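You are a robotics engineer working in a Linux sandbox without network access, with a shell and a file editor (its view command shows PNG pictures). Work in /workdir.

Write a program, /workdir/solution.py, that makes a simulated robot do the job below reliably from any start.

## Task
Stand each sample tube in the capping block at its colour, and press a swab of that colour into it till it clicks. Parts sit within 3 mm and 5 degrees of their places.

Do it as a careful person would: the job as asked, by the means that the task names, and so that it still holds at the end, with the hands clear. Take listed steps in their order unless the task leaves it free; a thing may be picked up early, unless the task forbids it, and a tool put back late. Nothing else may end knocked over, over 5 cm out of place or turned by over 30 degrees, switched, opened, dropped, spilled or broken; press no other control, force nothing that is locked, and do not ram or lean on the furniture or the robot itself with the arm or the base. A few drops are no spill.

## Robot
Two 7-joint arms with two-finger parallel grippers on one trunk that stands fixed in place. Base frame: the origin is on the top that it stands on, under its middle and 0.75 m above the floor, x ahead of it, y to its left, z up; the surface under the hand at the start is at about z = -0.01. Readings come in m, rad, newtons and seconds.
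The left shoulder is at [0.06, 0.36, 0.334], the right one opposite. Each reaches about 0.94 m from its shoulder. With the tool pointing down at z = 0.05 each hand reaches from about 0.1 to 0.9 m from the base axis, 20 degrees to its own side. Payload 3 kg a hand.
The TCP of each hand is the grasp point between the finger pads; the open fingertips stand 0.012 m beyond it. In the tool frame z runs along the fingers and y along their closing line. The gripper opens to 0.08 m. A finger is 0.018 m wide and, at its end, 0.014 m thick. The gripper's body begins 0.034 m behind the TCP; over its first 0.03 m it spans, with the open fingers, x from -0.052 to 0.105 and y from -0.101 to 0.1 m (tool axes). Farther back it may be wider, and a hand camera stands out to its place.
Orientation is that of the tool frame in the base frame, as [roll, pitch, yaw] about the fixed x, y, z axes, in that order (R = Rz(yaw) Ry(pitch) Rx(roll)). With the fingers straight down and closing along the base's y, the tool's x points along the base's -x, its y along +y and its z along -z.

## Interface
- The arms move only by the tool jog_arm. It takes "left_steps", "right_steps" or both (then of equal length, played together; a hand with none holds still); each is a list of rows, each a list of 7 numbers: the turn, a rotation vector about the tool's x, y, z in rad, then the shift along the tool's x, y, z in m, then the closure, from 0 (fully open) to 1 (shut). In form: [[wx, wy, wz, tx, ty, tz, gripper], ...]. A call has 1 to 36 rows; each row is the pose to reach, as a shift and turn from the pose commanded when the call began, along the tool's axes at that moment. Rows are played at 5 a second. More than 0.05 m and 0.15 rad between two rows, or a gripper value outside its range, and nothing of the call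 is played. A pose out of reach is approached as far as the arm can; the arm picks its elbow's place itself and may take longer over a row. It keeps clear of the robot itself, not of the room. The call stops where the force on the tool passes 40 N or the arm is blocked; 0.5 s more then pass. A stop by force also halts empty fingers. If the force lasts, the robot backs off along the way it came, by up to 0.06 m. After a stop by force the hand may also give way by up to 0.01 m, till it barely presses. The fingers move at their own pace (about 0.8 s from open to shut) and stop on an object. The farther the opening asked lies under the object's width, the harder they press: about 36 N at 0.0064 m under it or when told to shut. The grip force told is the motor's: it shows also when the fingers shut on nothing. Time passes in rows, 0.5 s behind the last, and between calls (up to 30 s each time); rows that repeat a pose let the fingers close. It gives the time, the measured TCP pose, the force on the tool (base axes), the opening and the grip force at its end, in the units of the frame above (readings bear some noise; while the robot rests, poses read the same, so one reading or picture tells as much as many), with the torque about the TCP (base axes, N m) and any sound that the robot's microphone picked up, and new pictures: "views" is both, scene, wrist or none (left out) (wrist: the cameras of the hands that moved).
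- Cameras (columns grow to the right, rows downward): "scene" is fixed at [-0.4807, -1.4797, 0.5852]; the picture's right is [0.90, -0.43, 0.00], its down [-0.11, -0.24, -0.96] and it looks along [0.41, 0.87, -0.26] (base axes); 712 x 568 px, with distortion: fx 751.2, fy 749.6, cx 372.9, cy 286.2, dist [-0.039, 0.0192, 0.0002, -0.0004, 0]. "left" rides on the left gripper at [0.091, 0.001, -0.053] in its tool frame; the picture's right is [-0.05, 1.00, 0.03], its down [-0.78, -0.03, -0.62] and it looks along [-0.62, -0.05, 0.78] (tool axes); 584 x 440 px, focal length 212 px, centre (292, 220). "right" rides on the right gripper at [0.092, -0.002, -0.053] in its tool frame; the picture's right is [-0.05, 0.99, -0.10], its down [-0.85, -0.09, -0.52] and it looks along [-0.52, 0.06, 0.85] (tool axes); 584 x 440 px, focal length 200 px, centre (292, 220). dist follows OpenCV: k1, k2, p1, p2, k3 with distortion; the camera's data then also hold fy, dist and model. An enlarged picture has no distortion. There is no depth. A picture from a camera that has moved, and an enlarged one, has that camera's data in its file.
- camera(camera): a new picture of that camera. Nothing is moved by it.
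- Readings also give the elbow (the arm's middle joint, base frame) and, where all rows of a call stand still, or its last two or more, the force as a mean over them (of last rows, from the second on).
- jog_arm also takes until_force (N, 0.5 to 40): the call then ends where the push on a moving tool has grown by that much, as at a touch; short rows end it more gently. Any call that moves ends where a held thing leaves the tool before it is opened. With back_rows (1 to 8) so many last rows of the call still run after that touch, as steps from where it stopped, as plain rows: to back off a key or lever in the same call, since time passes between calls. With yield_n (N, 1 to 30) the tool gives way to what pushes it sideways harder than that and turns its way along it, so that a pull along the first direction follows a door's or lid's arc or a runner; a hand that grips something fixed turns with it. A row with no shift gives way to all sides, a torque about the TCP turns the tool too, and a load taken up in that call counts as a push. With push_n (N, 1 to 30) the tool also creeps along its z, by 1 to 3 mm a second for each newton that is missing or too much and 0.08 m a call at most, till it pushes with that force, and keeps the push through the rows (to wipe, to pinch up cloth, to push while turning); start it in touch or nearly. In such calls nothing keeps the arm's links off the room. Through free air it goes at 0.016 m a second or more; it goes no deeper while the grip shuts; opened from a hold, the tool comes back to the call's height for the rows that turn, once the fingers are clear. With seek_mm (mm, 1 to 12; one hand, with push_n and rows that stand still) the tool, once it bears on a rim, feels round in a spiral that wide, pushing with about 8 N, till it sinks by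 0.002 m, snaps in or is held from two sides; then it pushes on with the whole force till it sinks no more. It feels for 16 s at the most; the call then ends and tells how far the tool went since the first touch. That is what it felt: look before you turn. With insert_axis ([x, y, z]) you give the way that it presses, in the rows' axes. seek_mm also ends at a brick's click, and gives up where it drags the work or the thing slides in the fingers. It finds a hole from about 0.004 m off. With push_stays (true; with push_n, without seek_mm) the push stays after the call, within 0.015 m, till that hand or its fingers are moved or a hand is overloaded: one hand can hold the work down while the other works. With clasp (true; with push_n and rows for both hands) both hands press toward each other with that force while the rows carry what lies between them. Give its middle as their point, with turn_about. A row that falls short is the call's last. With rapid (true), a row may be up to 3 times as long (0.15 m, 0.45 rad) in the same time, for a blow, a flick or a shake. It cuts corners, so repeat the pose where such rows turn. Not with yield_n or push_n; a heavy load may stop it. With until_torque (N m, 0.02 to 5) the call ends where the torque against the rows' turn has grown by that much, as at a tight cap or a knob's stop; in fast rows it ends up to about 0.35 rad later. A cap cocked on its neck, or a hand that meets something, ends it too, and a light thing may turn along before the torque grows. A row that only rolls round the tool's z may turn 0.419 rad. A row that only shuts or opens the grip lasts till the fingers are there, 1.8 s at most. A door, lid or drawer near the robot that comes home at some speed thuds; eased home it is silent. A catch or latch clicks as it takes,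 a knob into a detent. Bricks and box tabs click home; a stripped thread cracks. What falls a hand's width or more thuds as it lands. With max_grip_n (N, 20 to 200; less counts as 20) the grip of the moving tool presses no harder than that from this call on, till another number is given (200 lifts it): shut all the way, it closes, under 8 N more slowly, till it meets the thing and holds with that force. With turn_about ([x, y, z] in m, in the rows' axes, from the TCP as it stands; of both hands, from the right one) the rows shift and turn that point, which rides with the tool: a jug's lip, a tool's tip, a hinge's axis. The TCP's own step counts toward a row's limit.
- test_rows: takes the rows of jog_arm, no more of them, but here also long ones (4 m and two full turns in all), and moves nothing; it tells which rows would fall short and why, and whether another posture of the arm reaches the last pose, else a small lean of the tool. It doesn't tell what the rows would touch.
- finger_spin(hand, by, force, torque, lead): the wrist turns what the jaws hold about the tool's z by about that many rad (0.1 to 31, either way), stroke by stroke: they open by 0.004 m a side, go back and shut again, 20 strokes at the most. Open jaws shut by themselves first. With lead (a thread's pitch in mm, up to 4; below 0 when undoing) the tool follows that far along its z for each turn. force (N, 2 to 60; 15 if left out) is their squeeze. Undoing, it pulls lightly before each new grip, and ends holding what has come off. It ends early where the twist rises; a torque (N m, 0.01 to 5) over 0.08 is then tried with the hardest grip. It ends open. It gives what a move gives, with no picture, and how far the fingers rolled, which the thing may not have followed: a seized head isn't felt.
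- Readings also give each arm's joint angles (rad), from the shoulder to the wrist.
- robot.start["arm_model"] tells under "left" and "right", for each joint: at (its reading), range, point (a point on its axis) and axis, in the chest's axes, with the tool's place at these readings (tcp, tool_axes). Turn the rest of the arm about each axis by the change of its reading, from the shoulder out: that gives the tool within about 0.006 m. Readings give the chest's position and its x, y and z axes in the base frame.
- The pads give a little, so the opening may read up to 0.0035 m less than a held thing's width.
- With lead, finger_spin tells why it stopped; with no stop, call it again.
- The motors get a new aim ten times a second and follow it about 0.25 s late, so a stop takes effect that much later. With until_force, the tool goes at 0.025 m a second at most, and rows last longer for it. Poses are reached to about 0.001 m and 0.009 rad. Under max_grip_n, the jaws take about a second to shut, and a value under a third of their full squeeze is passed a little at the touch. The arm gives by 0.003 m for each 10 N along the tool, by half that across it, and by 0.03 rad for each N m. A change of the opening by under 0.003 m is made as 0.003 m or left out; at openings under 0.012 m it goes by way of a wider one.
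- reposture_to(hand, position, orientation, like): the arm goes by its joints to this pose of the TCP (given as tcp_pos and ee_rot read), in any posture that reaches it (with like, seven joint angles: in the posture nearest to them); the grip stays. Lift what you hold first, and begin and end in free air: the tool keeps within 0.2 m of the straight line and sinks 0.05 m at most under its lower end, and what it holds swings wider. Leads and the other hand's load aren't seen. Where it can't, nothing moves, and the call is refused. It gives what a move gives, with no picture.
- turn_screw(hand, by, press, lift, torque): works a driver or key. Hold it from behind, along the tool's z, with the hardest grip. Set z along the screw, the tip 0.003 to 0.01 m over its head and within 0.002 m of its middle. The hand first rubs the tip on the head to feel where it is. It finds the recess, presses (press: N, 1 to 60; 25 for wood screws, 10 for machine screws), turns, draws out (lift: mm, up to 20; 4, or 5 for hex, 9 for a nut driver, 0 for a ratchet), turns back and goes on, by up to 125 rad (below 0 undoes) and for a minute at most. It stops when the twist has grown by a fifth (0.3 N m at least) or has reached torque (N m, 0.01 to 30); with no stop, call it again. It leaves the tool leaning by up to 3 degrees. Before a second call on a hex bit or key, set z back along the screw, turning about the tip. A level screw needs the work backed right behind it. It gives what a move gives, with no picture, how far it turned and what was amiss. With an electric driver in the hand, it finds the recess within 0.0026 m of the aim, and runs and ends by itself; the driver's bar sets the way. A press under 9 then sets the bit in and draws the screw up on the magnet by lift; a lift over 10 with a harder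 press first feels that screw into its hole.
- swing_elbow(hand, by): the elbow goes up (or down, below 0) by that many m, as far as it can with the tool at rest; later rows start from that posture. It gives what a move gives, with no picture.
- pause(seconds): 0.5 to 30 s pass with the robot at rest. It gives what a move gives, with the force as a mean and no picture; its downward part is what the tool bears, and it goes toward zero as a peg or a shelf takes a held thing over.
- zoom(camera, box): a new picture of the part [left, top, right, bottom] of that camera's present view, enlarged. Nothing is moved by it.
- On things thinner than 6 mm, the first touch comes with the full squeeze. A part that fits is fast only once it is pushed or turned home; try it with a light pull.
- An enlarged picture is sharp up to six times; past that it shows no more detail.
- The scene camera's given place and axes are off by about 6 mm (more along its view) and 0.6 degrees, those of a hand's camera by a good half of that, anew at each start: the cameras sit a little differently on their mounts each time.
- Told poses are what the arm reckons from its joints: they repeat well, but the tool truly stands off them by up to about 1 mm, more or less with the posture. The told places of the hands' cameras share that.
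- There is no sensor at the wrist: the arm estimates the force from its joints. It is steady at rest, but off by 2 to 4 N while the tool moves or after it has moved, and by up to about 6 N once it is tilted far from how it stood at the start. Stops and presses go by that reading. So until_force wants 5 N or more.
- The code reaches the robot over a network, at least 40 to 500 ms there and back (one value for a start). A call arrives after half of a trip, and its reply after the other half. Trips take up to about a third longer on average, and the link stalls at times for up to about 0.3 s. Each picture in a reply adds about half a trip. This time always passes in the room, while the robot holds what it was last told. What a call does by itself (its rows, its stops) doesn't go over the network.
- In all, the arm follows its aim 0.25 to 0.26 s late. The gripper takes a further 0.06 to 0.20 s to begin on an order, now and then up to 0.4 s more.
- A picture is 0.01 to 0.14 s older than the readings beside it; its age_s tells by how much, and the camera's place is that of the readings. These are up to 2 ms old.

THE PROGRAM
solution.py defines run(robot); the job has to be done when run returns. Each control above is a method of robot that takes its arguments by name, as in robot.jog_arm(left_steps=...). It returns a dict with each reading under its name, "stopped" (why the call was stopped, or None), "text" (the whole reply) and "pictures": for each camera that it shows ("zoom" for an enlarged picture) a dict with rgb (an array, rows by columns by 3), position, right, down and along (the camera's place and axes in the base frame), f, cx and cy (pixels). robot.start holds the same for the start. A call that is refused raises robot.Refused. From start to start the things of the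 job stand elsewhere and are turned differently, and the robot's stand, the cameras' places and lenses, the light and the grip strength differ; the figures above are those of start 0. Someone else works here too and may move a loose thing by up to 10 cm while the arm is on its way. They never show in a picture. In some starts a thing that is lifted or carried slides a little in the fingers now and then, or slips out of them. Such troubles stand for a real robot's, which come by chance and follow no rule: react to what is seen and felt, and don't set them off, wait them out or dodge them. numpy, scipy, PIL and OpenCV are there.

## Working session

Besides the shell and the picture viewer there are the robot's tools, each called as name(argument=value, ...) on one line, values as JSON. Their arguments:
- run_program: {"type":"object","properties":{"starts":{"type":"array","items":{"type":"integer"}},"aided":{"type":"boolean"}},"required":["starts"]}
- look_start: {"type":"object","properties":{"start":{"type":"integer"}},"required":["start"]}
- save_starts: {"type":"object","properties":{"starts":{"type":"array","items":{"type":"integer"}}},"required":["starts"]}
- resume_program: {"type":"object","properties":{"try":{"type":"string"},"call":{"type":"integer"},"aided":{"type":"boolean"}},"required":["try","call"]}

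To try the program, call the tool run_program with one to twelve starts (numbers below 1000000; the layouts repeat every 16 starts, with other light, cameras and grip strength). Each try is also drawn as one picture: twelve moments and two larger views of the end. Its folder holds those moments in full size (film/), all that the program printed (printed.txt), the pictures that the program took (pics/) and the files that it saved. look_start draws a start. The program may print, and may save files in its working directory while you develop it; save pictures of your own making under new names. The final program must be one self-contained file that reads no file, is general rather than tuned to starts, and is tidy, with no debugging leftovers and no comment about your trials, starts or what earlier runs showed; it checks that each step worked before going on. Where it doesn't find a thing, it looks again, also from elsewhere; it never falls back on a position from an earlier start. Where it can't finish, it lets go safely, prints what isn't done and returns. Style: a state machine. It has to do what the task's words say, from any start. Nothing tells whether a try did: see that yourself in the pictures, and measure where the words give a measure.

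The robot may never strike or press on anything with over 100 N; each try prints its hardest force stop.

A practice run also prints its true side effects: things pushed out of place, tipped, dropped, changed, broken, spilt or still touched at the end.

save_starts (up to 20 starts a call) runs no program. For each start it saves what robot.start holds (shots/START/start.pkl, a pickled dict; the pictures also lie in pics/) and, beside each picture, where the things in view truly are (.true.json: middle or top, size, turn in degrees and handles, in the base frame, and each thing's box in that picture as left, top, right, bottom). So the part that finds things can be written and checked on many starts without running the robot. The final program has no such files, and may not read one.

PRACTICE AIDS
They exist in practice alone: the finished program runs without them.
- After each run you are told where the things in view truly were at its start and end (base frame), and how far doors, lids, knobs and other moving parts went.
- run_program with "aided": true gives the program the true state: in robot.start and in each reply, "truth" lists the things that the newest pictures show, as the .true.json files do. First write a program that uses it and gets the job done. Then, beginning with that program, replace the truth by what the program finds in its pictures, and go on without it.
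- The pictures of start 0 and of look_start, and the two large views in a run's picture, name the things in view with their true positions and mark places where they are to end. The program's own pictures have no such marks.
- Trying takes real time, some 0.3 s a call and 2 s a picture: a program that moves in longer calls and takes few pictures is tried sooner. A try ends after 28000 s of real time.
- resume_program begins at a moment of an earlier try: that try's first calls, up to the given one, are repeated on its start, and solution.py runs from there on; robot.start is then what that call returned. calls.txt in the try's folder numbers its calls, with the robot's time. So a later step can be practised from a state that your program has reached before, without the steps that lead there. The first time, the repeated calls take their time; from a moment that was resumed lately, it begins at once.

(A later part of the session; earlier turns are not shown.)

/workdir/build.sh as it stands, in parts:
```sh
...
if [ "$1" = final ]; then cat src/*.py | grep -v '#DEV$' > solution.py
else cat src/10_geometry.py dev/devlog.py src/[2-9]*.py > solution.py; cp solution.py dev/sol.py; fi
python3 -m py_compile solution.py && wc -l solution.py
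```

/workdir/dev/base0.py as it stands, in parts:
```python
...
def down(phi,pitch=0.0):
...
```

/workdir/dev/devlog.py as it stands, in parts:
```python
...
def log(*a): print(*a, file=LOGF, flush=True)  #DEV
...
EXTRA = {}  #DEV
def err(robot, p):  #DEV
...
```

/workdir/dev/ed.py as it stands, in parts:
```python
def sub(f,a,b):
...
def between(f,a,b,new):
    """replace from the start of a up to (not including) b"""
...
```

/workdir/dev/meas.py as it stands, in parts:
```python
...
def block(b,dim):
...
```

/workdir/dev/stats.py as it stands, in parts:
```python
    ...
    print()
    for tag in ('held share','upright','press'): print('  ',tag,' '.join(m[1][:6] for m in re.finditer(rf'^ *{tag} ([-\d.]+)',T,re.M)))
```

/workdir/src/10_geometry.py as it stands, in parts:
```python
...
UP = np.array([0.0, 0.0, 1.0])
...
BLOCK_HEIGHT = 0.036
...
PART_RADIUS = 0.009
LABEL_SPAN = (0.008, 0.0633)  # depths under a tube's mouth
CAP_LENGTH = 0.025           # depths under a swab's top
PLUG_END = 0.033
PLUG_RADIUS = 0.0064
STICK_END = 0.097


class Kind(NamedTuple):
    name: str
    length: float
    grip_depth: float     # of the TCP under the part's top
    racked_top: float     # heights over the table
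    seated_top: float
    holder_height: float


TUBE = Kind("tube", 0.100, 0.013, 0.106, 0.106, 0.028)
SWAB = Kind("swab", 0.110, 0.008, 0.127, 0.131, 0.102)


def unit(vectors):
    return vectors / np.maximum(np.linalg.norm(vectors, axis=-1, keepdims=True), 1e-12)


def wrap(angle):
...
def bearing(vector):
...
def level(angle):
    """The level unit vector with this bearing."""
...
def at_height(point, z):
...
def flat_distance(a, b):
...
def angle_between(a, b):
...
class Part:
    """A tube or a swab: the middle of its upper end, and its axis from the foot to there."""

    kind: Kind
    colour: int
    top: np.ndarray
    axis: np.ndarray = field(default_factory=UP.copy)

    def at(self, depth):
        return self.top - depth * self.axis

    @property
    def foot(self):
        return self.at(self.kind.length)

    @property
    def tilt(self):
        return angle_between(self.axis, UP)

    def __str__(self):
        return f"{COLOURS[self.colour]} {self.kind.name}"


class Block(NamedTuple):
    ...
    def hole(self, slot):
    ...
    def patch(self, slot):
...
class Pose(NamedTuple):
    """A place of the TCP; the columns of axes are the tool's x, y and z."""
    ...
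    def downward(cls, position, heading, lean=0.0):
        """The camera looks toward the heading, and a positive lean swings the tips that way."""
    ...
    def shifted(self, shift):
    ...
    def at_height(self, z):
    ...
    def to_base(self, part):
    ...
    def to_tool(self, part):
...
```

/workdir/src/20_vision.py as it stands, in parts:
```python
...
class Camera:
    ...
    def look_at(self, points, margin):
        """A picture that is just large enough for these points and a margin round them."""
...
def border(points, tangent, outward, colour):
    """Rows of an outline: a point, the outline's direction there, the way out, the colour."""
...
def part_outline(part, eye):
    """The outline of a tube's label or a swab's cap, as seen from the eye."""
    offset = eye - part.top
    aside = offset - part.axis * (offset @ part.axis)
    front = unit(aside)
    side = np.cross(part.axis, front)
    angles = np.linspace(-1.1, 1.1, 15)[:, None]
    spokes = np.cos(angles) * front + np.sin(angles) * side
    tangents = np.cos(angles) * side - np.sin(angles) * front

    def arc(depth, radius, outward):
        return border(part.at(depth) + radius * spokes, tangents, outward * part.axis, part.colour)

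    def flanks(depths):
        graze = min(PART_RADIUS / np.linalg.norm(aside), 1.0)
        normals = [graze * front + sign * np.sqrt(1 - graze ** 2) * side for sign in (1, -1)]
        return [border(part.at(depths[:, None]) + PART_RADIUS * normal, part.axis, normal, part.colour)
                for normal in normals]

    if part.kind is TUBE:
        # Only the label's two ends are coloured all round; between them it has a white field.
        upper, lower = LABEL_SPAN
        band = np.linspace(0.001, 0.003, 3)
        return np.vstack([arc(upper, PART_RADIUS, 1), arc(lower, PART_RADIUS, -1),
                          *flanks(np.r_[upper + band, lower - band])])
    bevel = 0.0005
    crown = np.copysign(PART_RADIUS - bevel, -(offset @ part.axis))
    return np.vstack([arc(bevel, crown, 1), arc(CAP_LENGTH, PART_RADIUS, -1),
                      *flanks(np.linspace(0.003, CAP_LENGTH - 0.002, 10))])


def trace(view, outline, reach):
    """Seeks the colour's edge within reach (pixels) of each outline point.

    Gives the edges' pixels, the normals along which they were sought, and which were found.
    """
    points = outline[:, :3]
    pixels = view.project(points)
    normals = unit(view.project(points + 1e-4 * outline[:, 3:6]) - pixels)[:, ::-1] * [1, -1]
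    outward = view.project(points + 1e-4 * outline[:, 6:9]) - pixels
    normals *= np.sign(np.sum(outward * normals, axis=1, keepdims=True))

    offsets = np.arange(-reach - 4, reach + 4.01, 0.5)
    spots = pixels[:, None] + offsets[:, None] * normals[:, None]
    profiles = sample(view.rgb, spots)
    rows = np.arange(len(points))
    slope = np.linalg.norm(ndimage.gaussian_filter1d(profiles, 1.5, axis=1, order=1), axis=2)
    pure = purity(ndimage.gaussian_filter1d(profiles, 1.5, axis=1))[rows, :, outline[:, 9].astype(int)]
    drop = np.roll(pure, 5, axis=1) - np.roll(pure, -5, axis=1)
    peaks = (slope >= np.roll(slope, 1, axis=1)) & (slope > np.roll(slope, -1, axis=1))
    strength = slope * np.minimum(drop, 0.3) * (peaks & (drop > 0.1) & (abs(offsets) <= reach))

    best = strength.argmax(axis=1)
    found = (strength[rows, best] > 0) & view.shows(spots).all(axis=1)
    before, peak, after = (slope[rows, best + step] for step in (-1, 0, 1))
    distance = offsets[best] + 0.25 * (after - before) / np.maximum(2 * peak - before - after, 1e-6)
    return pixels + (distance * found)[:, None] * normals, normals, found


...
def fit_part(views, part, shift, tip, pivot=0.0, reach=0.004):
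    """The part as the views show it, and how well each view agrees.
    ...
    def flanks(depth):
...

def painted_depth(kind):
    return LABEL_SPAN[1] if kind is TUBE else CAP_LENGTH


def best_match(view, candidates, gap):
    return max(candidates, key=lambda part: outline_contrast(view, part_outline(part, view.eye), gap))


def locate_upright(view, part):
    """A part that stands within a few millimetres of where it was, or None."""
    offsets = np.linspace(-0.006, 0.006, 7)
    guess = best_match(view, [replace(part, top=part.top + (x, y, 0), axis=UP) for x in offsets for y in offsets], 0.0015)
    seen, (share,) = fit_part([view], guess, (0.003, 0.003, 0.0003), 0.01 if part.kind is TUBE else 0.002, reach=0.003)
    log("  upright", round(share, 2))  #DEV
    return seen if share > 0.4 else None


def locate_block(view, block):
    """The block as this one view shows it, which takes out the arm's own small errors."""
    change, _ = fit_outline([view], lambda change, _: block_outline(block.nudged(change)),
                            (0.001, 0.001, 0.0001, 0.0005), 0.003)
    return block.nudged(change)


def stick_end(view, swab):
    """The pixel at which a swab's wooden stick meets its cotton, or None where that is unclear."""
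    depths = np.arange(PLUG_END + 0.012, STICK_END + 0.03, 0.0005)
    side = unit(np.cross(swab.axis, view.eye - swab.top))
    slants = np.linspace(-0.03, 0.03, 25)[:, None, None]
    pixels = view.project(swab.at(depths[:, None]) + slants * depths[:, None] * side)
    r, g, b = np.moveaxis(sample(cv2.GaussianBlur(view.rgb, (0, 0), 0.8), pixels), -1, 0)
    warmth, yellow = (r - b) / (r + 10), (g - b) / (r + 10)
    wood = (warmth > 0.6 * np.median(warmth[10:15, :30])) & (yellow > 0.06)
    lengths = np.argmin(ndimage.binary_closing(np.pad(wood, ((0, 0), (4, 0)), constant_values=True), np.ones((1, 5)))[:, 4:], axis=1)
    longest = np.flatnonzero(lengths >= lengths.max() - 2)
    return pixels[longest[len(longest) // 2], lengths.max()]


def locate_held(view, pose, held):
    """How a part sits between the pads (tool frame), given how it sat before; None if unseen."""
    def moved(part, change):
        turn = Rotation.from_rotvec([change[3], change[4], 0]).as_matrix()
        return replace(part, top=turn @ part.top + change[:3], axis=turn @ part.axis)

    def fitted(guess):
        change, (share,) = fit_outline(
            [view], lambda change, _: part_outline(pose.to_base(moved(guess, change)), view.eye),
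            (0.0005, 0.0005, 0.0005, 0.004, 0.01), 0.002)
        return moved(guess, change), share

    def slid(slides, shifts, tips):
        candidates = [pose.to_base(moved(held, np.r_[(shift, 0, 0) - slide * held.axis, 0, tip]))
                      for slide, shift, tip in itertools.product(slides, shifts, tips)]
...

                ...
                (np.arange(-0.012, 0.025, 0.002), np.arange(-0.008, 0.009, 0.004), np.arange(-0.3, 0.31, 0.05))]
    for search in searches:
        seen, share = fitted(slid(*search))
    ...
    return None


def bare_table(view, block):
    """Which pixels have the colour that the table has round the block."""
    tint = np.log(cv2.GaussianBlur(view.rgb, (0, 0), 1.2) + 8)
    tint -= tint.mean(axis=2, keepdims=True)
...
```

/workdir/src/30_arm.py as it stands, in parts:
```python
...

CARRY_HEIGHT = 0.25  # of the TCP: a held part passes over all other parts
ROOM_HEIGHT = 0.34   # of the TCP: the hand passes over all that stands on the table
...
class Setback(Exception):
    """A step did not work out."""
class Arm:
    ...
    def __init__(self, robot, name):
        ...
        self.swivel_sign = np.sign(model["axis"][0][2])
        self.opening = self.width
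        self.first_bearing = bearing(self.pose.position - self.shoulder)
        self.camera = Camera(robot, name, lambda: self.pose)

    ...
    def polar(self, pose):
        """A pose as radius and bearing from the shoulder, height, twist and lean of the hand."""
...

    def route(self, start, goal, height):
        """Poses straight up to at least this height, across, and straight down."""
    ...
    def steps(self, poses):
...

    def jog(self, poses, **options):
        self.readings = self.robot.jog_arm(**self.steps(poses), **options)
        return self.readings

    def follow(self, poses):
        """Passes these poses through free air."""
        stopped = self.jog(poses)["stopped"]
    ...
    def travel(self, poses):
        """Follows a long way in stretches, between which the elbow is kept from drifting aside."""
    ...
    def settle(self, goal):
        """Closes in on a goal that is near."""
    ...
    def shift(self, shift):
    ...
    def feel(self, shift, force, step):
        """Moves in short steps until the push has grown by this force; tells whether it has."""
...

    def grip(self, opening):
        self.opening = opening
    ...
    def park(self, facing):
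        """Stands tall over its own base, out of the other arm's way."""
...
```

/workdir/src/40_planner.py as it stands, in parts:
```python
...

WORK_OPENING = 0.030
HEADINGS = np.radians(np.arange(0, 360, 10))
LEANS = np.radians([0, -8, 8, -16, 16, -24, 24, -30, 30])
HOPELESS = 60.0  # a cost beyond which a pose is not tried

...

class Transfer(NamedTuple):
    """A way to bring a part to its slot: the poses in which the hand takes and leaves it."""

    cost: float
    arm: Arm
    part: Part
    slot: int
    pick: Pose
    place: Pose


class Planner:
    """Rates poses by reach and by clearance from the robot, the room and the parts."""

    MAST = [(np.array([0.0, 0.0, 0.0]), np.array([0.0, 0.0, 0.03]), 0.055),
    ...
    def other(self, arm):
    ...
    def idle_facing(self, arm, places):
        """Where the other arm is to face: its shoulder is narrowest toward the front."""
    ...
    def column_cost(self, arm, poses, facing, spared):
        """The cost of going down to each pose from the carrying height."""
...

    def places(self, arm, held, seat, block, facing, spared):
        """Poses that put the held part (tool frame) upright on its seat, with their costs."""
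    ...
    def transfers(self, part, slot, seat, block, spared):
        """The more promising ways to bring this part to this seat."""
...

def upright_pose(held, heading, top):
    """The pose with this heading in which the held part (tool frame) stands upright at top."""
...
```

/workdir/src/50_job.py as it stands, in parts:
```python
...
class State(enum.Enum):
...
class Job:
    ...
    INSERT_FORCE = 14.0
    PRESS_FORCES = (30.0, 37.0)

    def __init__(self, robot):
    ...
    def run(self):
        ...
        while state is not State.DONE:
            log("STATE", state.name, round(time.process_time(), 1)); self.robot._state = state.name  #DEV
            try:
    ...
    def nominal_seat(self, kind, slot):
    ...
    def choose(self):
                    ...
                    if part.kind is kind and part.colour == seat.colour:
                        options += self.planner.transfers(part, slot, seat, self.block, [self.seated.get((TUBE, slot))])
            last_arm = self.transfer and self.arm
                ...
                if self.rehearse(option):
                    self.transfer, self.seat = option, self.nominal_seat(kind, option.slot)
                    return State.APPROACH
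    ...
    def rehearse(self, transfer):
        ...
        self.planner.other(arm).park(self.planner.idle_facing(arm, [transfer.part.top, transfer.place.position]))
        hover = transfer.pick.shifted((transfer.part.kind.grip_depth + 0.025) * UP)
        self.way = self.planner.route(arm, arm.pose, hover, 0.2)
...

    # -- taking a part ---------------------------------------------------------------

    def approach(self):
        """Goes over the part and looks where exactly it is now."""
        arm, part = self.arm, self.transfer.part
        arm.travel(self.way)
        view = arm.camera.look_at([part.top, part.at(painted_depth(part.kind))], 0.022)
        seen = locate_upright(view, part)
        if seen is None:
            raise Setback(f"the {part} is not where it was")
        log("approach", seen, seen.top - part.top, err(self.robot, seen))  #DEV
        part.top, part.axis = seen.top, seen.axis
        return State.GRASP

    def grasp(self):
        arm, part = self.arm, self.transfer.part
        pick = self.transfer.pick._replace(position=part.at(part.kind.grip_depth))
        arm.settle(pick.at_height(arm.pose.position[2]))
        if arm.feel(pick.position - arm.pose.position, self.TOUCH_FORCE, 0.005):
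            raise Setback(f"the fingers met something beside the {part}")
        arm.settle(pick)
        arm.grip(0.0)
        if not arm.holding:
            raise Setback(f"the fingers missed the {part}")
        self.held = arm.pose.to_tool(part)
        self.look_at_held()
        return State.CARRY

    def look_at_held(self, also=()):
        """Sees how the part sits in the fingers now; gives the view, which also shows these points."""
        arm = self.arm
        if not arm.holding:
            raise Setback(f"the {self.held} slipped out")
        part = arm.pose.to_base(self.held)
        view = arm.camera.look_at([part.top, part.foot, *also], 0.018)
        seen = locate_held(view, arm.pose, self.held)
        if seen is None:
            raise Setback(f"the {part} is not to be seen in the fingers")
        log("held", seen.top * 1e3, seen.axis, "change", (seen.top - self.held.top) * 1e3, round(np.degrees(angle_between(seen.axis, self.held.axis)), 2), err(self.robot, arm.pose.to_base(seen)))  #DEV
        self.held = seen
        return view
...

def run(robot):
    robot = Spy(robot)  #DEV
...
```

View /workdir/pics/r.png

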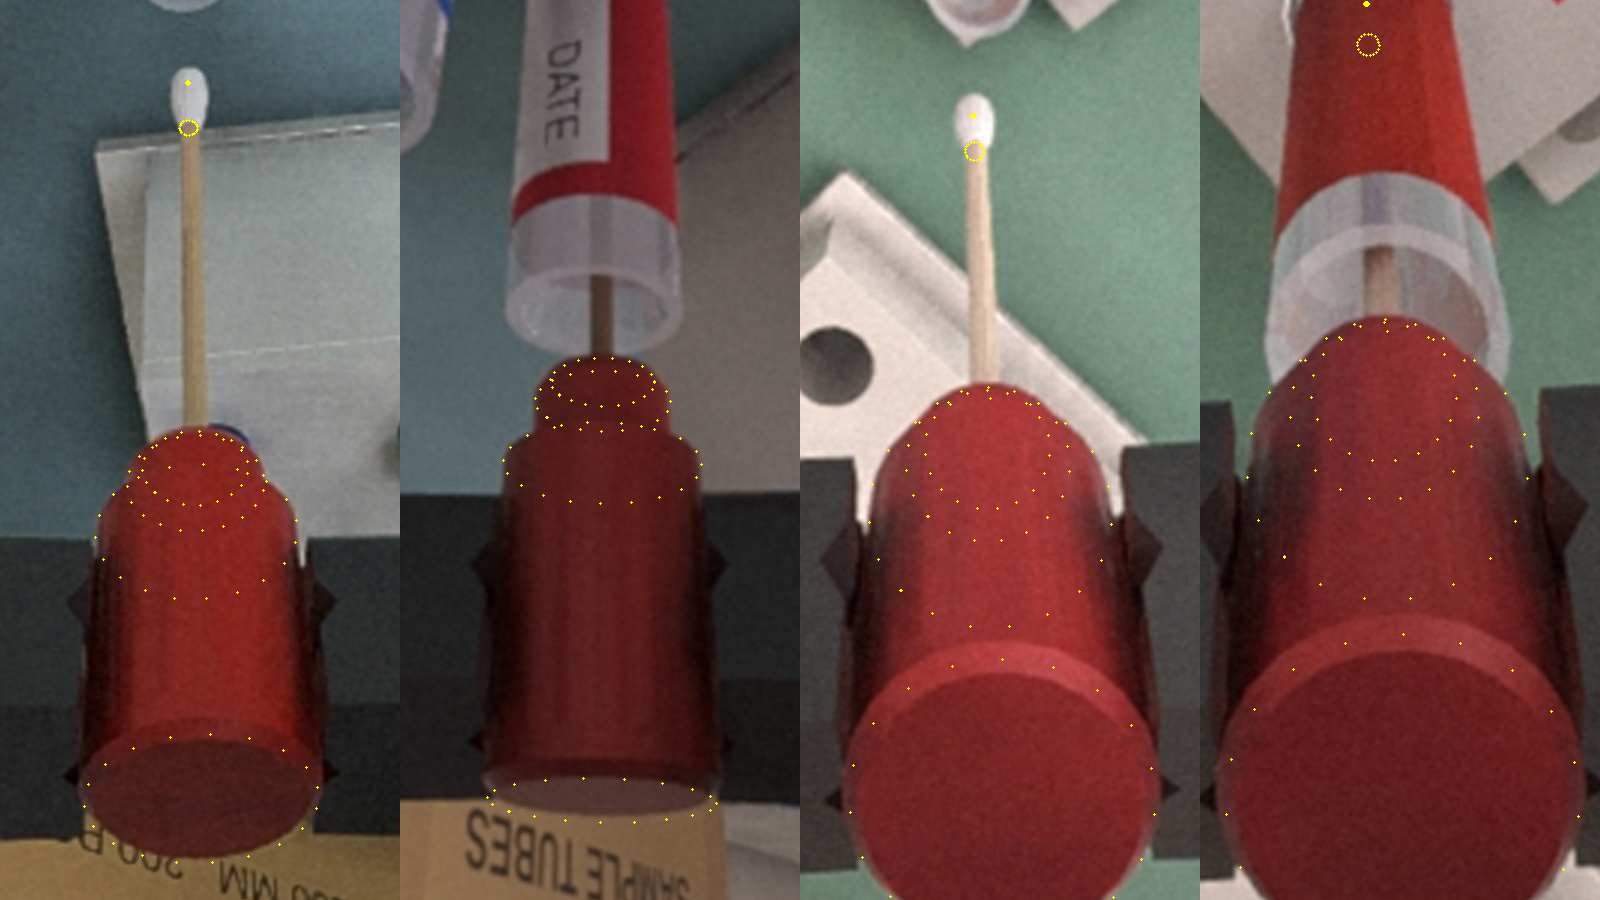

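```bash
cd /workdir && python3 - <<'E'
import sys; sys.path.insert(0,'dev')
from ed import *
between('10_geometry.py','STICK_END = 0.097','\n\ndef unit','''

class Kind(NamedTuple):
    name: str
    length: float
    painted: tuple        # the depths between which it is coloured
    grip_depths: tuple    # of the TCP under its top, the firmest first
    racked_top: float     # heights over the table
    seated_top: float
    holder_height: float


TUBE = Kind("tube", 0.100, LABEL_SPAN, (0.021, 0.013), 0.106, 0.106, 0.028)
SWAB = Kind("swab", 0.110, (0.0, CAP_LENGTH), (0.012,), 0.127, 0.131, 0.102)
''')
sub('10_geometry.py','''    axis: np.ndarray = field(default_factory=UP.copy)
''','''    axis: np.ndarray = field(default_factory=UP.copy)
    bare: bool = False  # out of its holder, so that a swab's plug shows
''')
sub('10_geometry.py','''    def __str__(self):''','''    @property
    def fallen(self):
        return self.tilt > 0.15

    def __str__(self):''')
between('20_vision.py','    angles = np.linspace(-1.1, 1.1, 15)','    def flanks(depths)','''
    def arc(depth, radius, outward, gap=0.0):
        angles = np.linspace(-1.1, 1.1, 15)
        angles = angles[abs(angles) >= gap, None]
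        spokes = np.cos(angles) * front + np.sin(angles) * side
        tangents = np.cos(angles) * side - np.sin(angles) * front
        return border(part.at(depth) + radius * spokes, tangents, outward * part.axis, part.colour)

''')
between('20_vision.py','    return np.vstack([arc(bevel, crown, 1)','\n\ndef trace','''    lower_end = ([arc(CAP_LENGTH, PART_RADIUS, -1, gap=0.9), arc(PLUG_END - 0.0015, PLUG_RADIUS, -1)]
                 if part.bare else [arc(CAP_LENGTH, PART_RADIUS, -1)])
    return np.vstack([arc(bevel, crown, 1), *lower_end, *flanks(np.linspace(0.003, CAP_LENGTH - 0.002, 10))])
''')
between('20_vision.py','def painted_depth','def best_match','')
between('20_vision.py','def stick_end','def locate_held','')
between('20_vision.py','def locate_upright','def locate_block','''def relocate(view, part):
    """A part that rests within a few millimetres of where it was, or None."""
    offsets = itertools.product(np.linspace(-0.006, 0.006, 7), repeat=2)
    guess = best_match(view, [replace(part, top=part.top + (x, y, 0)) for x, y in offsets], 0.0015)
    tip = 0.03 if part.fallen else 0.01 if part.kind is TUBE else 0.002
    seen, (share,) = fit_part([view], guess, (0.003, 0.003, 0.0003), tip, reach=0.003)
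    log("  upright", round(share, 2))  #DEV
    return seen if share > 0.33 else None


''')
between('20_vision.py','    for search in searches:','\n\ndef bare_table','''    best, best_share = None, 0.3
    for search in searches:
        seen, share = fitted(slid(*search))
        log("  held share", round(share, 2))  #DEV
        if share > best_share + 0.08:
            best, best_share = seen, share
        if best_share > 0.6:
            break
    return best
''')

sub('30_arm.py','CARRY_HEIGHT = 0.25 ','CARRY_HEIGHT = 0.265')
between('30_arm.py','    def jog(self','    def follow','''    def jog(self, poses, **options):
        self.readings = self.robot.jog_arm(**self.steps(poses), **options)
        self.clicked |= bool(re.search("snap|click", str(self.readings.get("heard"))))
        return self.readings

''')
sub('30_arm.py','''        self.opening = self.width
''','''        self.opening = self.width
        self.clicked = False
''')
sub('30_arm.py','''    def grip(self, opening):''','''    def seek(self, force):
        """Feels round in a spiral for the way down, and pushes on with this force."""
        self.jog([self.pose] * 2, push_n=force, seek_mm=3, insert_axis=(-UP @ self.pose.axes).tolist())

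    def grip(self, opening):''')

between('40_planner.py','class Transfer','class Planner','''class Transfer(NamedTuple):
    """A way to bring a part to its seat: the poses in which the hand takes and leaves it."""

    cost: float
    arm: Arm
    part: Part
    seat: Part
    slot: int | None
    depth: float
    pick: Pose
    place: Pose


''')
between('40_planner.py','    def places(self','    def route(self','''    def transfers(self, part, seat, slot, spared):
        """The more promising ways to bring this part to this seat."""
        found = []
        for arm, depth, lean in itertools.product(self.arms, part.kind.grip_depths, LEANS):
            facing = self.idle_facing(arm, [part.top, seat.top])
            picks = [gripping_pose(part, depth, heading, lean) for heading in HEADINGS]
            pick_costs = self.column_cost(arm, picks, facing, [part]) + self.hiding_cost(picks, part)
            if pick_costs.min() > HOPELESS:
                continue
            held = picks[0].to_tool(part)
            places = [placing_pose(held, seat, heading) for heading in HEADINGS]
            place_costs = self.column_cost(arm, places, facing, [part, *spared]) + self.hiding_cost(places, seat)
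            twists = [np.array([arm.polar(pose)[3] for pose in poses]) for poses in (picks, places)]
            costs = (pick_costs[:, None] + place_costs + 0.1 * abs(twists[0][:, None] - twists[1])
                     + 0.02 * abs(twists[0][:, None]) + (lean / 0.3) ** 2 + 1.5 * (depth != part.kind.grip_depths[0]))
            for _ in range(3):
                i, j = np.unravel_index(costs.argmin(), costs.shape)
                found.append(Transfer(costs[i, j], arm, part, seat, slot, depth, picks[i], places[j]))
                costs += 1.0 * (np.cos(HEADINGS - HEADINGS[i]) > 0.9)[:, None]
                costs += 1.0 * (np.cos(HEADINGS - HEADINGS[j]) > 0.9)
        return [transfer for transfer in found if transfer.cost < HOPELESS]

    def hiding_cost(self, poses, part):
        """A cost for each pose in which another part stands between the camera and this one."""
        offsets = np.array([part.top - other.top for other in self.parts])
        ahead = np.array([level(pose.heading) for pose in poses]) @ offsets.T
        aside = np.array([pose.axes[:, 1] for pose in poses]) @ offsets.T
        return 1.0 * np.any((ahead > 0.02) & (ahead < 0.075) & (abs(aside) < 0.014), axis=1)

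''')
between('40_planner.py','def upright_pose',None,'''def gripping_pose(part, depth, heading, lean):
    """The pose that grips the part about this deep, with the fingertips clear of what it rests on."""
    point = part.at(depth)
    floor = part.top[2] - (CAP_LENGTH if part.kind is SWAB else part.kind.length)
    if part.fallen:
        floor = point[2] - PART_RADIUS
        heading += wrap(2 * (bearing(part.axis) - heading)) / 2
    lowest = floor + 0.002 + FINGERTIP * np.cos(lean) + FINGER_WIDTH / 2 * abs(np.sin(lean))
    return Pose.downward(at_height(point, max(point[2], lowest)), heading, lean)


def placing_pose(held, seat, heading):
    """The pose with this heading that puts the held part (tool frame) on its seat."""
    lean = np.arctan2(-held.axis[0], -held.axis[2]) - np.arctan2(seat.axis @ level(heading), seat.axis[2])
    pose = Pose.downward(seat.top, heading, lean)
    return pose.shifted(-pose.axes @ held.top)


''')
sub('40_planner.py','''WORK_OPENING = 0.030
''','''WORK_OPENING = 0.030
FINGERTIP = 0.012  # beyond the TCP
FINGER_WIDTH = 0.018
''')

sub('50_job.py','self.planner.transfers(part, slot, seat, self.block, [','self.planner.transfers(part, seat, slot, [')
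sub('50_job.py','self.transfer, self.seat = option, self.nominal_seat(kind, option.slot)','self.transfer, self.seat = option, replace(option.seat)')
sub('50_job.py','transfer.part.kind.grip_depth + 0.025','transfer.depth + 0.025')
between('50_job.py','    # -- taking a part','def run(robot)','''    # -- taking a part ---------------------------------------------------------------

    def look_again(self, part):
        view = self.arm.camera.look_at([part.top, part.at(part.kind.painted[1])], 0.022)
        return relocate(view, part)

    def approach(self):
        """Goes over the part and looks where exactly it is now."""
        part = self.transfer.part
        self.arm.travel(self.way)
        seen = self.look_again(part)
        if seen is None:
            raise Setback(f"the {part} is not where it was")
        log("approach", seen, seen.top - part.top, err(self.robot, seen))  #DEV
        part.top, part.axis = seen.top, seen.axis
        return State.GRASP

    def grasp(self):
        arm, part, pick = self.arm, self.transfer.part, self.transfer.pick
        pick = gripping_pose(part, self.transfer.depth, pick.heading, pick.lean)
        arm.settle(pick.at_height(arm.pose.position[2]))
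        if arm.feel(pick.position - arm.pose.position, self.TOUCH_FORCE, 0.005):
            raise Setback(f"the fingers met something beside the {part}")
        arm.settle(pick)
        arm.grip(0.0)
        if not arm.holding:
            raise Setback(f"the fingers missed the {part}")
        # The pads centre the part between them.
        held = arm.pose.to_tool(part)
        self.held = replace(held, top=held.top * [1, 0, 1], axis=unit(held.axis * [1, 0, 1]), bare=True)
        return State.CARRY

    def carry(self):
        arm = self.arm
        arm.follow([arm.pose.shifted(rise * UP) for rise in np.linspace(0.004, 0.028, 7)])
        above = self.transfer.place.at_height(CARRY_HEIGHT if self.held.kind is SWAB else 0.18)
        arm.travel(self.planner.route(arm, arm.pose, above, CARRY_HEIGHT))
        return State.STAND_TUBE if self.held.kind is TUBE else State.THREAD_SWAB

    def look_at_held(self, also=()):
        """Sees how the part sits in the fingers now; gives the view, which also shows these points."""
        arm = self.arm
        if not arm.holding:
            raise Setback(f"the {self.held} slipped out")
        part = arm.pose.to_base(self.held)
        view = arm.camera.look_at([part.top, part.at(part.kind.painted[1] + 0.03), *also], 0.018)
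        seen = locate_held(view, arm.pose, self.held)
        if seen is None:
            raise Setback(f"the {part} is not to be seen in the fingers")
        log("held", seen.top * 1e3, seen.axis, "change", (seen.top - self.held.top) * 1e3, round(np.degrees(angle_between(seen.axis, self.held.axis)), 2), err(self.robot, arm.pose.to_base(seen)))  #DEV
        self.held = seen
        return view

    # -- putting it in ---------------------------------------------------------------

    @property
    def rise(self):
        """How high the held part is over its seat."""
        return self.arm.pose.to_base(self.held).top[2] - self.seat.top[2]

    def line_up(self, target):
        """Brings the held part upright over this point, which becomes the place of its seat."""
        self.seat.top = at_height(target, self.seat.top[2])
        self.arm.settle(placing_pose(self.held, self.seat, self.arm.pose.heading).shifted(self.rise * UP))

    def lower(self, rise):
        if self.arm.feel((rise - self.rise) * UP, self.TOUCH_FORCE, 0.005):
            self.look_at_held()
            if self.rise > rise:
                raise Setback(f"the {self.held} met something on its way down")

    def push_home(self, force, step):
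        """Pushes down with up to this force; tells whether the held part then rests on its seat."""
        touched = self.arm.feel(-(self.rise + 0.006 + force * 0.0003) * UP, force, step)
        if not self.arm.holding or abs(self.rise) > self.TOLERANCE:
            self.look_at_held()
        log("push", force, touched, round(self.rise * 1e3, 1), self.arm.clicked)  #DEV
        return touched and abs(self.rise) <= self.TOLERANCE

    def stand_tube(self):
        """Lines the tube up with its hole, once more just over the rim, and feels it down."""
        slot = self.transfer.slot
        over_rim = BLOCK_HEIGHT - (TUBE.seated_top - TUBE.length) + 0.006
        for near in (False, True):
            if near:
                self.lower(over_rim)
            view = self.look_at_held([self.block.hole(slot), self.block.patch(slot)])
            self.line_up(locate_block(view, self.block).hole(slot))
        for attempt in range(3):
            if attempt == 2:
                self.arm.seek(self.INSERT_FORCE)
            if self.push_home(self.INSERT_FORCE, 0.002):
                return State.RELEASE
        raise Setback(f"the {self.held} did not reach the bottom of its hole")

    def thread_swab(self):
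        """Lowers the stick into the tube, and lines the plug up with the mouth."""
        tube = self.seated[TUBE, self.transfer.slot]
        self.look_at_held()
        self.line_up(tube.top)
        self.lower(PLUG_END - CAP_LENGTH + 0.008)
        seen = relocate(self.look_at_held([tube.at(LABEL_SPAN[1])]), tube)
        if seen is None:
            raise Setback(f"the {tube} is not to be seen in the block")
        log("tube", seen.top - tube.top, seen.axis, err(self.robot, seen))  #DEV
        self.line_up(seen.top)
        return State.PRESS_SWAB

    def press_swab(self):
        self.arm.clicked = False
        for attempt, force in enumerate(self.PRESS_FORCES):
            if attempt == 2:
                self.arm.seek(self.INSERT_FORCE)
            if self.push_home(force, 0.0012) and self.arm.clicked:
                return State.RELEASE
        raise Setback(f"the {self.held} did not click")

    def release(self):
        if flat_distance(self.arm.pose.to_base(self.held).top, self.seat.top) > 0.0015:
            self.line_up(self.seat.top)
        self.arm.grip(WORK_OPENING)
        self.held = None
        self.arm.shift((self.seat.top[2] + 0.03 - self.arm.pose.position[2]) * UP)
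        return State.CHECK

    def check(self):
        """Looks whether the part stands in its place by itself."""
        seat = self.transfer.seat
        seen = self.look_again(seat)
        if seen: log("check", seen.top - seat.top, seen.axis, err(self.robot, seen))  #DEV
        if seen is None or flat_distance(seen.top, seat.top) > 1.5 * self.TOLERANCE:
            raise Setback(f"the {seat} is not in its place")
        self.loose.remove(self.transfer.part)
        self.seated[seat.kind, self.transfer.slot] = seen
        return State.CHOOSE

    # -- ending ----------------------------------------------------------------------

    def recover(self):
        return State.DONE

    def finish(self):
        for arm in self.arms:
            arm.park(arm.first_bearing)
        print("seated", len(self.seated))  #DEV
        return State.DONE


''')
sub('50_job.py','''    PRESS_FORCES = (30.0, 37.0)
''','''    PRESS_FORCES = (30.0, 34.0, 34.0)
    TOLERANCE = 0.003
''')
sub('50_job.py','''self.robot._state = state.name  #DEV''','''self.robot._state = state.name; snapshot(self, state)  #DEV''')
open('dev/devlog.py','a').write('''def plain(p): return p and (p.kind.name, p.colour, p.top.tolist(), p.axis.tolist(), p.bare)  #DEV
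def snapshot(job, state):  #DEV
    t = job.transfer  #DEV
    EXTRA.setdefault("snaps", []).append(dict(n=job.robot.n, state=state.name, block=job.block and (job.block.centre.tolist(), float(job.block.yaw), job.block.colours), loose=[plain(p) for p in job.loose], seated=[(k.name, s, plain(p)) for (k, s), p in job.seated.items()], held=plain(job.held), arms={a.name: (a.camera.turn.tolist(), a.camera.shift.tolist(), float(a.first_bearing), a.opening) for a in job.arms}, transfer=t and (t.arm.name, plain(t.part), plain(t.seat), t.slot, t.depth, [x.tolist() for x in t.pick], [x.tolist() for x in t.place])))  #DEV
''')
E
sed -i "s/'press')/'push [\\\\d.]+ \\\\w+')/" dev/stats.py; ./build.sh dev
```

```text
1415 solution.py
```

run_program(starts=[1,2,3,6,8,9,11,13], aided=true)

```text
start 1: the program ran to its end; ended at 435 s after 261 calls; force stops 0; side effects: sample swab is still touched; picture: runs/014_start1/film.png
truly, at the start (base frame, m): red sample tube middle [0.159, -0.126, 0.051], turned -12.0 degrees; blue sample tube middle [0.135, -0.163, 0.051], turned -88.0 degrees; green sample tube middle [0.092, -0.135, 0.051], turned -153.0 degrees; red sample tube middle [0.111, -0.2, 0.051], turned 88.0 degrees; blue sample tube middle [0.068, -0.172, 0.051], turned -55.0 degrees; green sample tube middle [0.116, -0.098, 0.051], turned 155.0 degrees; red capped swab middle [0.279, 0.404, 0.067], turned 93.0 degrees; blue capped swab middle [0.229, 0.358, 0.067], turned 174.0 degrees; green capped swab middle [0.227, 0.402, 0.067], turned 103.0 degrees; red capped swab middle [0.283, 0.316, 0.067], turned -93.0 degrees; blue capped swab middle [0.281, 0.36, 0.067], turned 163.0 degrees; green capped swab middle [0.231, 0.314, 0.067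], turned 104.0 degrees; leaflet middle [0.555, 0.153, 0.127], turned -85.0 degrees; white swab holder middle [0.255, 0.359, 0.046], turned 93.0 degrees; taped carton of sample tubes middle [0.568, 0.612, 0.075], turned -88.0 degrees
truly, at the end (base frame, m): red sample tube middle [0.218, 0.233, 0.051], turned -107.0 degrees; blue sample tube middle [0.22, 0.191, 0.051], turned 132.0 degrees; red sample tube middle [0.219, 0.112, 0.051], turned 18.0 degrees; green sample tube middle [0.218, 0.152, 0.051], turned 146.0 degrees; red capped swab middle [0.279, 0.404, 0.067], turned 93.0 degrees; blue capped swab middle [0.229, 0.358, 0.067], turned 174.0 degrees; green capped swab middle [0.227, 0.402, 0.067], turned 103.0 degrees; red capped swab middle [0.218, 0.234, 0.071], turned -95.0 degrees; blue capped swab middle [0.281, 0.36, 0.067], turned 163.0 degrees; green capped swab middle [0.231, 0.314, 0.067], turned 104.0 degrees; white swab holder middle [0.255, 0.359, 0.046], turned 93.0 degrees; leaflet middle [0.555, 0.153, 0.127], turned -85.0 degrees
PRESS_SWAB: the red swab did not click

start 2: the program ran to its end; ended at 585 s after 285 calls; force stops 3, the hardest at 41 N; side effects: sample tube is still touched; sample swab is still touched; picture: runs/014_start2/film.png
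truly, at the start (base frame, m): red sample tube middle [0.435, 0.464, 0.046], turned 80.0 degrees; blue sample tube middle [0.397, 0.499, 0.046], turned 175.0 degrees; green sample tube middle [0.374, 0.4, 0.046], turned 171.0 degrees; red sample tube middle [0.404, 0.432, 0.046], turned -74.0 degrees; blue sample tube middle [0.367, 0.467, 0.046], turned 0.0 degrees; green sample tube middle [0.336, 0.436, 0.046], turned -31.0 degrees; red capped swab middle [0.181, 0.066, 0.062], turned 156.0 degrees; blue capped swab middle [0.146, -0.03, 0.062], turned 53.0 degrees; green capped swab middle [0.113, 0.01, 0.062], turned 48.0 degrees; red capped swab middle [0.18, -0.002, 0.062], turned 43.0 degrees; blue capped swab middle [0.147, 0.038, 0.062], turned -141.0 degrees; green capped swab middle [0.214, 0.026, 0.062], turned 84.0 degrees; leaflet middle [0.557, 0.075, 0.123], turned -135.0 degrees; white tube holder middle [0.385, 0.45, 0.004], turned -133.0 degrees
truly, at the end (base frame, m): red sample tube middle [0.378, 0.276, 0.046], turned 59.0 degrees; blue sample tube middle [0.348, 0.249, 0.046], turned 125.0 degrees; green sample tube middle [0.32, 0.221, 0.046], turned 171.0 degrees; red sample tube middle [0.29, 0.194, 0.046], turned -153.0 degrees; blue sample tube middle [0.262, 0.165, 0.047], turned -113.0 degrees; green sample tube middle [0.234, 0.138, 0.046], turned -112.0 degrees; red capped swab middle [0.29, 0.194, 0.067], turned 149.0 degrees; blue capped swab middle [0.348, 0.249, 0.067], turned 134.0 degrees; red capped swab middle [0.378, 0.277, 0.067], turned 104.0 degrees; blue capped swab middle [0.251, 0.134, 0.094], turned -173.0 degrees; green capped swab middle [0.32, 0.221, 0.067], turned 81.0 degrees; white swab holder middle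 [0.163, 0.018, 0.041], turned -141.0 degrees; leaflet middle [0.557, 0.075, 0.123], turned -135.0 degrees; white tube holder middle [0.385, 0.45, 0.004], turned -133.0 degrees
PRESS_SWAB: the blue swab is not to be seen in the fingers

start 3: the program ran to its end; ended at 610 s after 325 calls; force stops 0; side effects: none; picture: runs/014_start3/film.png
truly, at the start (base frame, m): red sample tube middle [0.319, -0.288, 0.055], turned 48.0 degrees; blue sample tube middle [0.267, -0.285, 0.055], turned 24.0 degrees; green sample tube middle [0.27, -0.241, 0.055], turned 118.0 degrees; red sample tube middle [0.322, -0.244, 0.055], turned 7.0 degrees; blue sample tube middle [0.272, -0.197, 0.055], turned -136.0 degrees; green sample tube middle [0.324, -0.2, 0.055], turned 105.0 degrees; red capped swab middle [0.279, 0.259, 0.071], turned 14.0 degrees; blue capped swab middle [0.232, 0.185, 0.071], turned 166.0 degrees; green capped swab middle [0.235, 0.287, 0.071], turned 112.0 degrees; red capped swab middle [0.255, 0.222, 0.071], turned -48.0 degrees; blue capped swab middle [0.212, 0.25, 0.071], turned -167.0 degrees; green capped swab middle [0.188, 0.213, 0.071], turned 57.0 degrees; leaflet middle [0.568, -0.102, 0.132], turned -88.0 degrees; white tube holder middle [0.296, -0.242, 0.013], turned 87.0 degrees; taped carton of sample tubes middle [0.508, 0.448, 0.079], turned -73.0 degrees
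truly, at the end (base frame, m): red sample tube middle [0.158, 0.083, 0.055], turned 48.0 degrees; blue sample tube middle [0.16, 0.045, 0.055], turned 24.0 degrees; green sample tube middle [0.161, 0.004, 0.055], turned 116.0 degrees; red sample tube middle [0.163, -0.036, 0.055], turned -3.0 degrees; blue sample tube middle [0.163, -0.076, 0.055], turned -146.0 degrees; green sample tube middle [0.165, -0.116, 0.055], turned 96.0 degrees; red capped swab middle [0.158, 0.083, 0.076], turned 39.0 degrees; blue capped swab middle [0.16, 0.045, 0.076], turned -174.0 degrees; green capped swab middle [0.165, -0.116, 0.076], turned 132.0 degrees; red capped swab middle [0.163, -0.036, 0.076], turned -49.0 degrees; blue capped swab middle [0.163, -0.076, 0.076], turned -128.0 degrees; green capped swab middle [0.161, 0.004, 0.076], turned 59.0 degrees
seated 12

start 6: the program ran to its end; ended at 664 s after 352 calls; force stops 0; side effects: none; picture: runs/014_start6/film.png
truly, at the start (base frame, m): red sample tube middle [0.319, -0.22, 0.055], turned 11.0 degrees; blue sample tube middle [0.268, -0.228, 0.055], turned -11.0 degrees; green sample tube middle [0.326, -0.264, 0.055], turned 61.0 degrees; red sample tube middle [0.275, -0.272, 0.055], turned -69.0 degrees; blue sample tube middle [0.333, -0.307, 0.055], turned -164.0 degrees; green sample tube middle [0.282, -0.315, 0.055], turned -137.0 degrees; red capped swab middle [0.144, 0.241, 0.071], turned 36.0 degrees; blue capped swab middle [0.223, 0.176, 0.071], turned -139.0 degrees; green capped swab middle [0.174, 0.158, 0.071], turned -104.0 degrees; red capped swab middle [0.208, 0.217, 0.071], turned 21.0 degrees; blue capped swab middle [0.193, 0.259, 0.071], turned -19.0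 degrees; green capped swab middle [0.159, 0.2, 0.071], turned 54.0 degrees; leaflet middle [0.567, -0.067, 0.132], turned -81.0 degrees; taped carton of sample tubes middle [0.549, 0.441, 0.079], turned -94.0 degrees; white tube holder middle [0.3, -0.268, 0.013], turned -81.0 degrees
truly, at the end (base frame, m): red sample tube middle [0.191, 0.056, 0.055], turned 10.0 degrees; blue sample tube middle [0.193, 0.016, 0.055], turned -13.0 degrees; green sample tube middle [0.199, -0.144, 0.055], turned 50.0 degrees; red sample tube middle [0.195, -0.064, 0.055], turned -69.0 degrees; blue sample tube middle [0.197, -0.104, 0.055], turned -165.0 degrees; green sample tube middle [0.194, -0.024, 0.055], turned -138.0 degrees; red capped swab middle [0.195, -0.064, 0.075], turned 17.0 degrees; blue capped swab middle [0.193, 0.016, 0.075], turned -149.0 degrees; green capped swab middle [0.194, -0.024, 0.075], turned -118.0 degrees; red capped swab middle [0.191, 0.056, 0.075], turned 14.0 degrees; blue capped swab middle [0.197, -0.104, 0.075], turned 41.0 degrees; green capped swab middle [0.199, -0.144, 0.075], turned 104.0 degrees
seated 12

start 8: the program ran to its end; ended at 518 s after 265 calls; force stops 0; side effects: sample swab is still touched; picture: runs/014_start8/film.png
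truly, at the start (base frame, m): red sample tube middle [0.255, 0.408, 0.055], turned -108.0 degrees; blue sample tube middle [0.205, 0.396, 0.055], turned 10.0 degrees; green sample tube middle [0.266, 0.366, 0.055], turned 62.0 degrees; red sample tube middle [0.225, 0.311, 0.055], turned 143.0 degrees; blue sample tube middle [0.276, 0.323, 0.055], turned 110.0 degrees; green sample tube middle [0.215, 0.353, 0.055], turned 21.0 degrees; red capped swab middle [0.086, -0.226, 0.071], turned -63.0 degrees; blue capped swab middle [0.133, -0.203, 0.071], turned -63.0 degrees; green capped swab middle [0.046, -0.148, 0.071], turned -113.0 degrees; red capped swab middle [0.113, -0.163, 0.071], turned -83.0 degrees; blue capped swab middle [0.066, -0.187, 0.071], turned -63.0 degrees; green capped swab middle [0.093, -0.124, 0.071], turned 18.0 degrees; leaflet middle [0.57, -0.059, 0.131], turned -93.0 degrees; taped carton of sample tubes middle [0.646, 0.531, 0.079], turned -98.0 degrees; white tube holder middle [0.24, 0.36, 0.013], turned -76.0 degrees
truly, at the end (base frame, m): blue sample tube middle [0.212, 0.023, 0.055], turned -42.0 degrees; red sample tube middle [0.223, 0.184, 0.055], turned 143.0 degrees; green sample tube middle [0.207, -0.014, 0.055], turned 11.0 degrees; red capped swab middle [0.086, -0.226, 0.071], turned -63.0 degrees; red capped swab middle [0.223, 0.184, 0.075], turned -103.0 degrees; blue capped swab middle [0.208, 0.036, 0.087], turned -38.0 degrees; green capped swab middle [0.093, -0.124, 0.071], turned 18.0 degrees; white swab holder middle [0.089, -0.175, 0.05], turned -63.0 degrees; white tube holder middle [0.24, 0.36, 0.013], turned -76.0 degrees; leaflet middle [0.57, -0.059, 0.131], turned -93.0 degrees
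PRESS_SWAB: the blue swab is not to be seen in the fingers

start 9: the program ran to its end; ended at 494 s after 234 calls; force stops 1, the hardest at 42 N; side effects: sample swab is still touched; picture: runs/014_start9/film.png
truly, at the start (base frame, m): red sample tube middle [0.218, -0.053, 0.048], turned -137.0 degrees; blue sample tube middle [0.204, -0.003, 0.048], turned 49.0 degrees; green sample tube middle [0.119, -0.026, 0.048], turned 109.0 degrees; red sample tube middle [0.175, -0.065, 0.048], turned -67.0 degrees; blue sample tube middle [0.133, -0.076, 0.048], turned 43.0 degrees; green sample tube middle [0.161, -0.015, 0.048], turned 74.0 degrees; red capped swab middle [0.401, 0.134, 0.064], turned 4.0 degrees; blue capped swab middle [0.431, 0.217, 0.064], turned -113.0 degrees; green capped swab middle [0.45, 0.117, 0.064], turned -36.0 degrees; red capped swab middle [0.465, 0.158, 0.064], turned -33.0 degrees; blue capped swab middle [0.416, 0.176, 0.064], turned 20.0 degrees; green capped swab middle [0.48, 0.199, 0.064], turned 157.0 degrees; leaflet middle [0.573, 0.001, 0.125], turned -140.0 degrees; white swab holder middle [0.44, 0.167, 0.043], turned -110.0 degrees
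truly, at the end (base frame, m): red sample tube middle [0.327, 0.264, 0.048], turned -129.0 degrees; blue sample tube middle [0.299, 0.238, 0.048], turned 51.0 degrees; red sample tube middle [0.241, 0.18, 0.048], turned -66.0 degrees; blue sample tube middle [0.213, 0.153, 0.048], turned 14.0 degrees; green sample tube middle [0.27, 0.209, 0.048], turned 73.0 degrees; red capped swab middle [0.327, 0.264, 0.068], turned -20.0 degrees; blue capped swab middle [0.431, 0.217, 0.064], turned -113.0 degrees; green capped swab middle [0.449, 0.117, 0.064], turned -37.0 degrees; red capped swab middle [0.465, 0.158, 0.064], turned -33.0 degrees; blue capped swab middle [0.299, 0.239, 0.068], turned 52.0 degrees; green capped swab middle [0.48, 0.199, 0.064], turned 157.0 degrees; white swab holder middle [0.44, 0.167, 0.043], turned -110.0 degrees; white tube holder middle [0.168, -0.04, 0.006], turned -165.0 degrees; leaflet middle [0.573, 0.001, 0.125], turned -140.0 degrees
PRESS_SWAB: the blue swab is not to be seen in the fingers

start 11: the program ran to its end; ended at 556 s after 308 calls; force stops 0; side effects: none; picture: runs/014_start11/film.png
truly, at the start (base frame, m): red sample tube middle [0.155, -0.021, 0.055], turned 91.0 degrees; blue sample tube middle [0.116, 0.058, 0.055], turned 115.0 degrees; green sample tube middle [0.201, 0.002, 0.055], turned -14.0 degrees; red sample tube middle [0.135, 0.018, 0.055], turned -138.0 degrees; blue sample tube middle [0.162, 0.081, 0.055], turned 161.0 degrees; green sample tube middle [0.182, 0.041, 0.055], turned -91.0 degrees; red capped swab middle [0.408, -0.516, 0.071], turned -87.0 degrees; blue capped swab middle [0.457, -0.469, 0.071], turned -139.0 degrees; green capped swab middle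 [0.403, -0.428, 0.071], turned 136.0 degrees; red capped swab middle [0.46, -0.513, 0.071], turned 51.0 degrees; blue capped swab middle [0.405, -0.472, 0.071], turned -87.0 degrees; green capped swab middle [0.455, -0.426, 0.071], turned -10.0 degrees; leaflet middle [0.581, -0.084, 0.132], turned -85.0 degrees; white swab holder middle [0.431, -0.471, 0.05], turned -87.0 degrees; taped carton of sample tubes middle [0.631, 0.303, 0.079], turned -89.0 degrees
truly, at the end (base frame, m): red sample tube middle [0.268, -0.106, 0.055], turned 101.0 degrees; blue sample tube middle [0.281, -0.266, 0.055], turned 115.0 degrees; green sample tube middle [0.274, -0.186, 0.055], turned -24.0 degrees; red sample tube middle [0.278, -0.226, 0.055], turned -155.0 degrees; blue sample tube middle [0.272, -0.146, 0.055], turned 141.0 degrees; green sample tube middle [0.284, -0.305, 0.055], turned -91.0 degrees; red capped swab middle [0.278, -0.226, 0.076], turned -28.0 degrees; blue capped swab middle [0.281, -0.266, 0.076], turned -140.0 degrees; green capped swab middle [0.274, -0.186, 0.076], turned -174.0 degrees; red capped swab middle [0.268, -0.106, 0.076], turned 121.0 degrees; blue capped swab middle [0.272, -0.146, 0.076], turned 24.0 degrees; green capped swab middle [0.284, -0.305, 0.076], turned 39.0 degrees
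seated 12

start 13: the program ran to its end; ended at 556 s after 267 calls; force stops 0; side effects: sample tube is still touched; sample swab is still touched; picture: runs/014_start13/film.png
truly, at the start (base frame, m): red sample tube middle [0.326, 0.431, 0.05], turned 117.0 degrees; blue sample tube middle [0.377, 0.44, 0.05], turned 48.0 degrees; green sample tube middle [0.369, 0.483, 0.05], turned 87.0 degrees; red sample tube middle [0.318, 0.474, 0.05], turned -148.0 degrees; blue sample tube middle [0.385, 0.397, 0.05], turned -28.0 degrees; green sample tube middle [0.334, 0.387, 0.05], turned -8.0 degrees; red capped swab middle [0.106, 0.007, 0.066], turned 44.0 degrees; blue capped swab middle [0.158, 0.011, 0.066], turned 88.0 degrees; green capped swab middle [0.099, 0.094, 0.066], turned 123.0 degrees; red capped swab middle [0.103, 0.05, 0.066], turned 65.0 degrees; blue capped swab middle [0.154, 0.055, 0.066], turned 70.0 degrees; green capped swab middle [0.151, 0.099, 0.066], turned 160.0 degrees; leaflet middle [0.574, 0.218, 0.127], turned -92.0 degrees; white tube holder middle [0.352, 0.435, 0.008], turned -80.0 degrees; taped carton of sample tubes middle [0.637, 0.67, 0.074], turned -92.0 degrees
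truly, at the end (base frame, m): red sample tube middle [0.251, 0.313, 0.05], turned 147.0 degrees; blue sample tube middle [0.241, 0.153, 0.05], turned 58.0 degrees; green sample tube middle [0.238, 0.113, 0.05], turned 7.0 degrees; red sample tube middle [0.244, 0.193, 0.05], turned 142.0 degrees; blue sample tube middle [0.247, 0.273, 0.05], turned -17.0 degrees; green sample tube middle [0.246, 0.233, 0.05], turned -6.0 degrees; red capped swab middle [0.251, 0.313, 0.07], turned 29.0 degrees; blue capped swab middle [0.158, 0.011, 0.066], turned 88.0 degrees; green capped swab middle [0.099, 0.094, 0.066], turned 123.0 degrees; red capped swab middle [0.103, 0.05, 0.066], turned 65.0 degrees; blue capped swab middle [0.154, 0.055, 0.066], turned 70.0 degrees; green capped swab middle [0.151, 0.099, 0.066], turned 160.0 degrees; white tube holder middle [0.352, 0.435, 0.008], turned -80.0 degrees; white swab holder middle [0.129, 0.053, 0.045], turned -85.0 degrees; leaflet middle [0.574, 0.218, 0.127], turned -92.0 degrees
PRESS_SWAB: the red swab did not click
```

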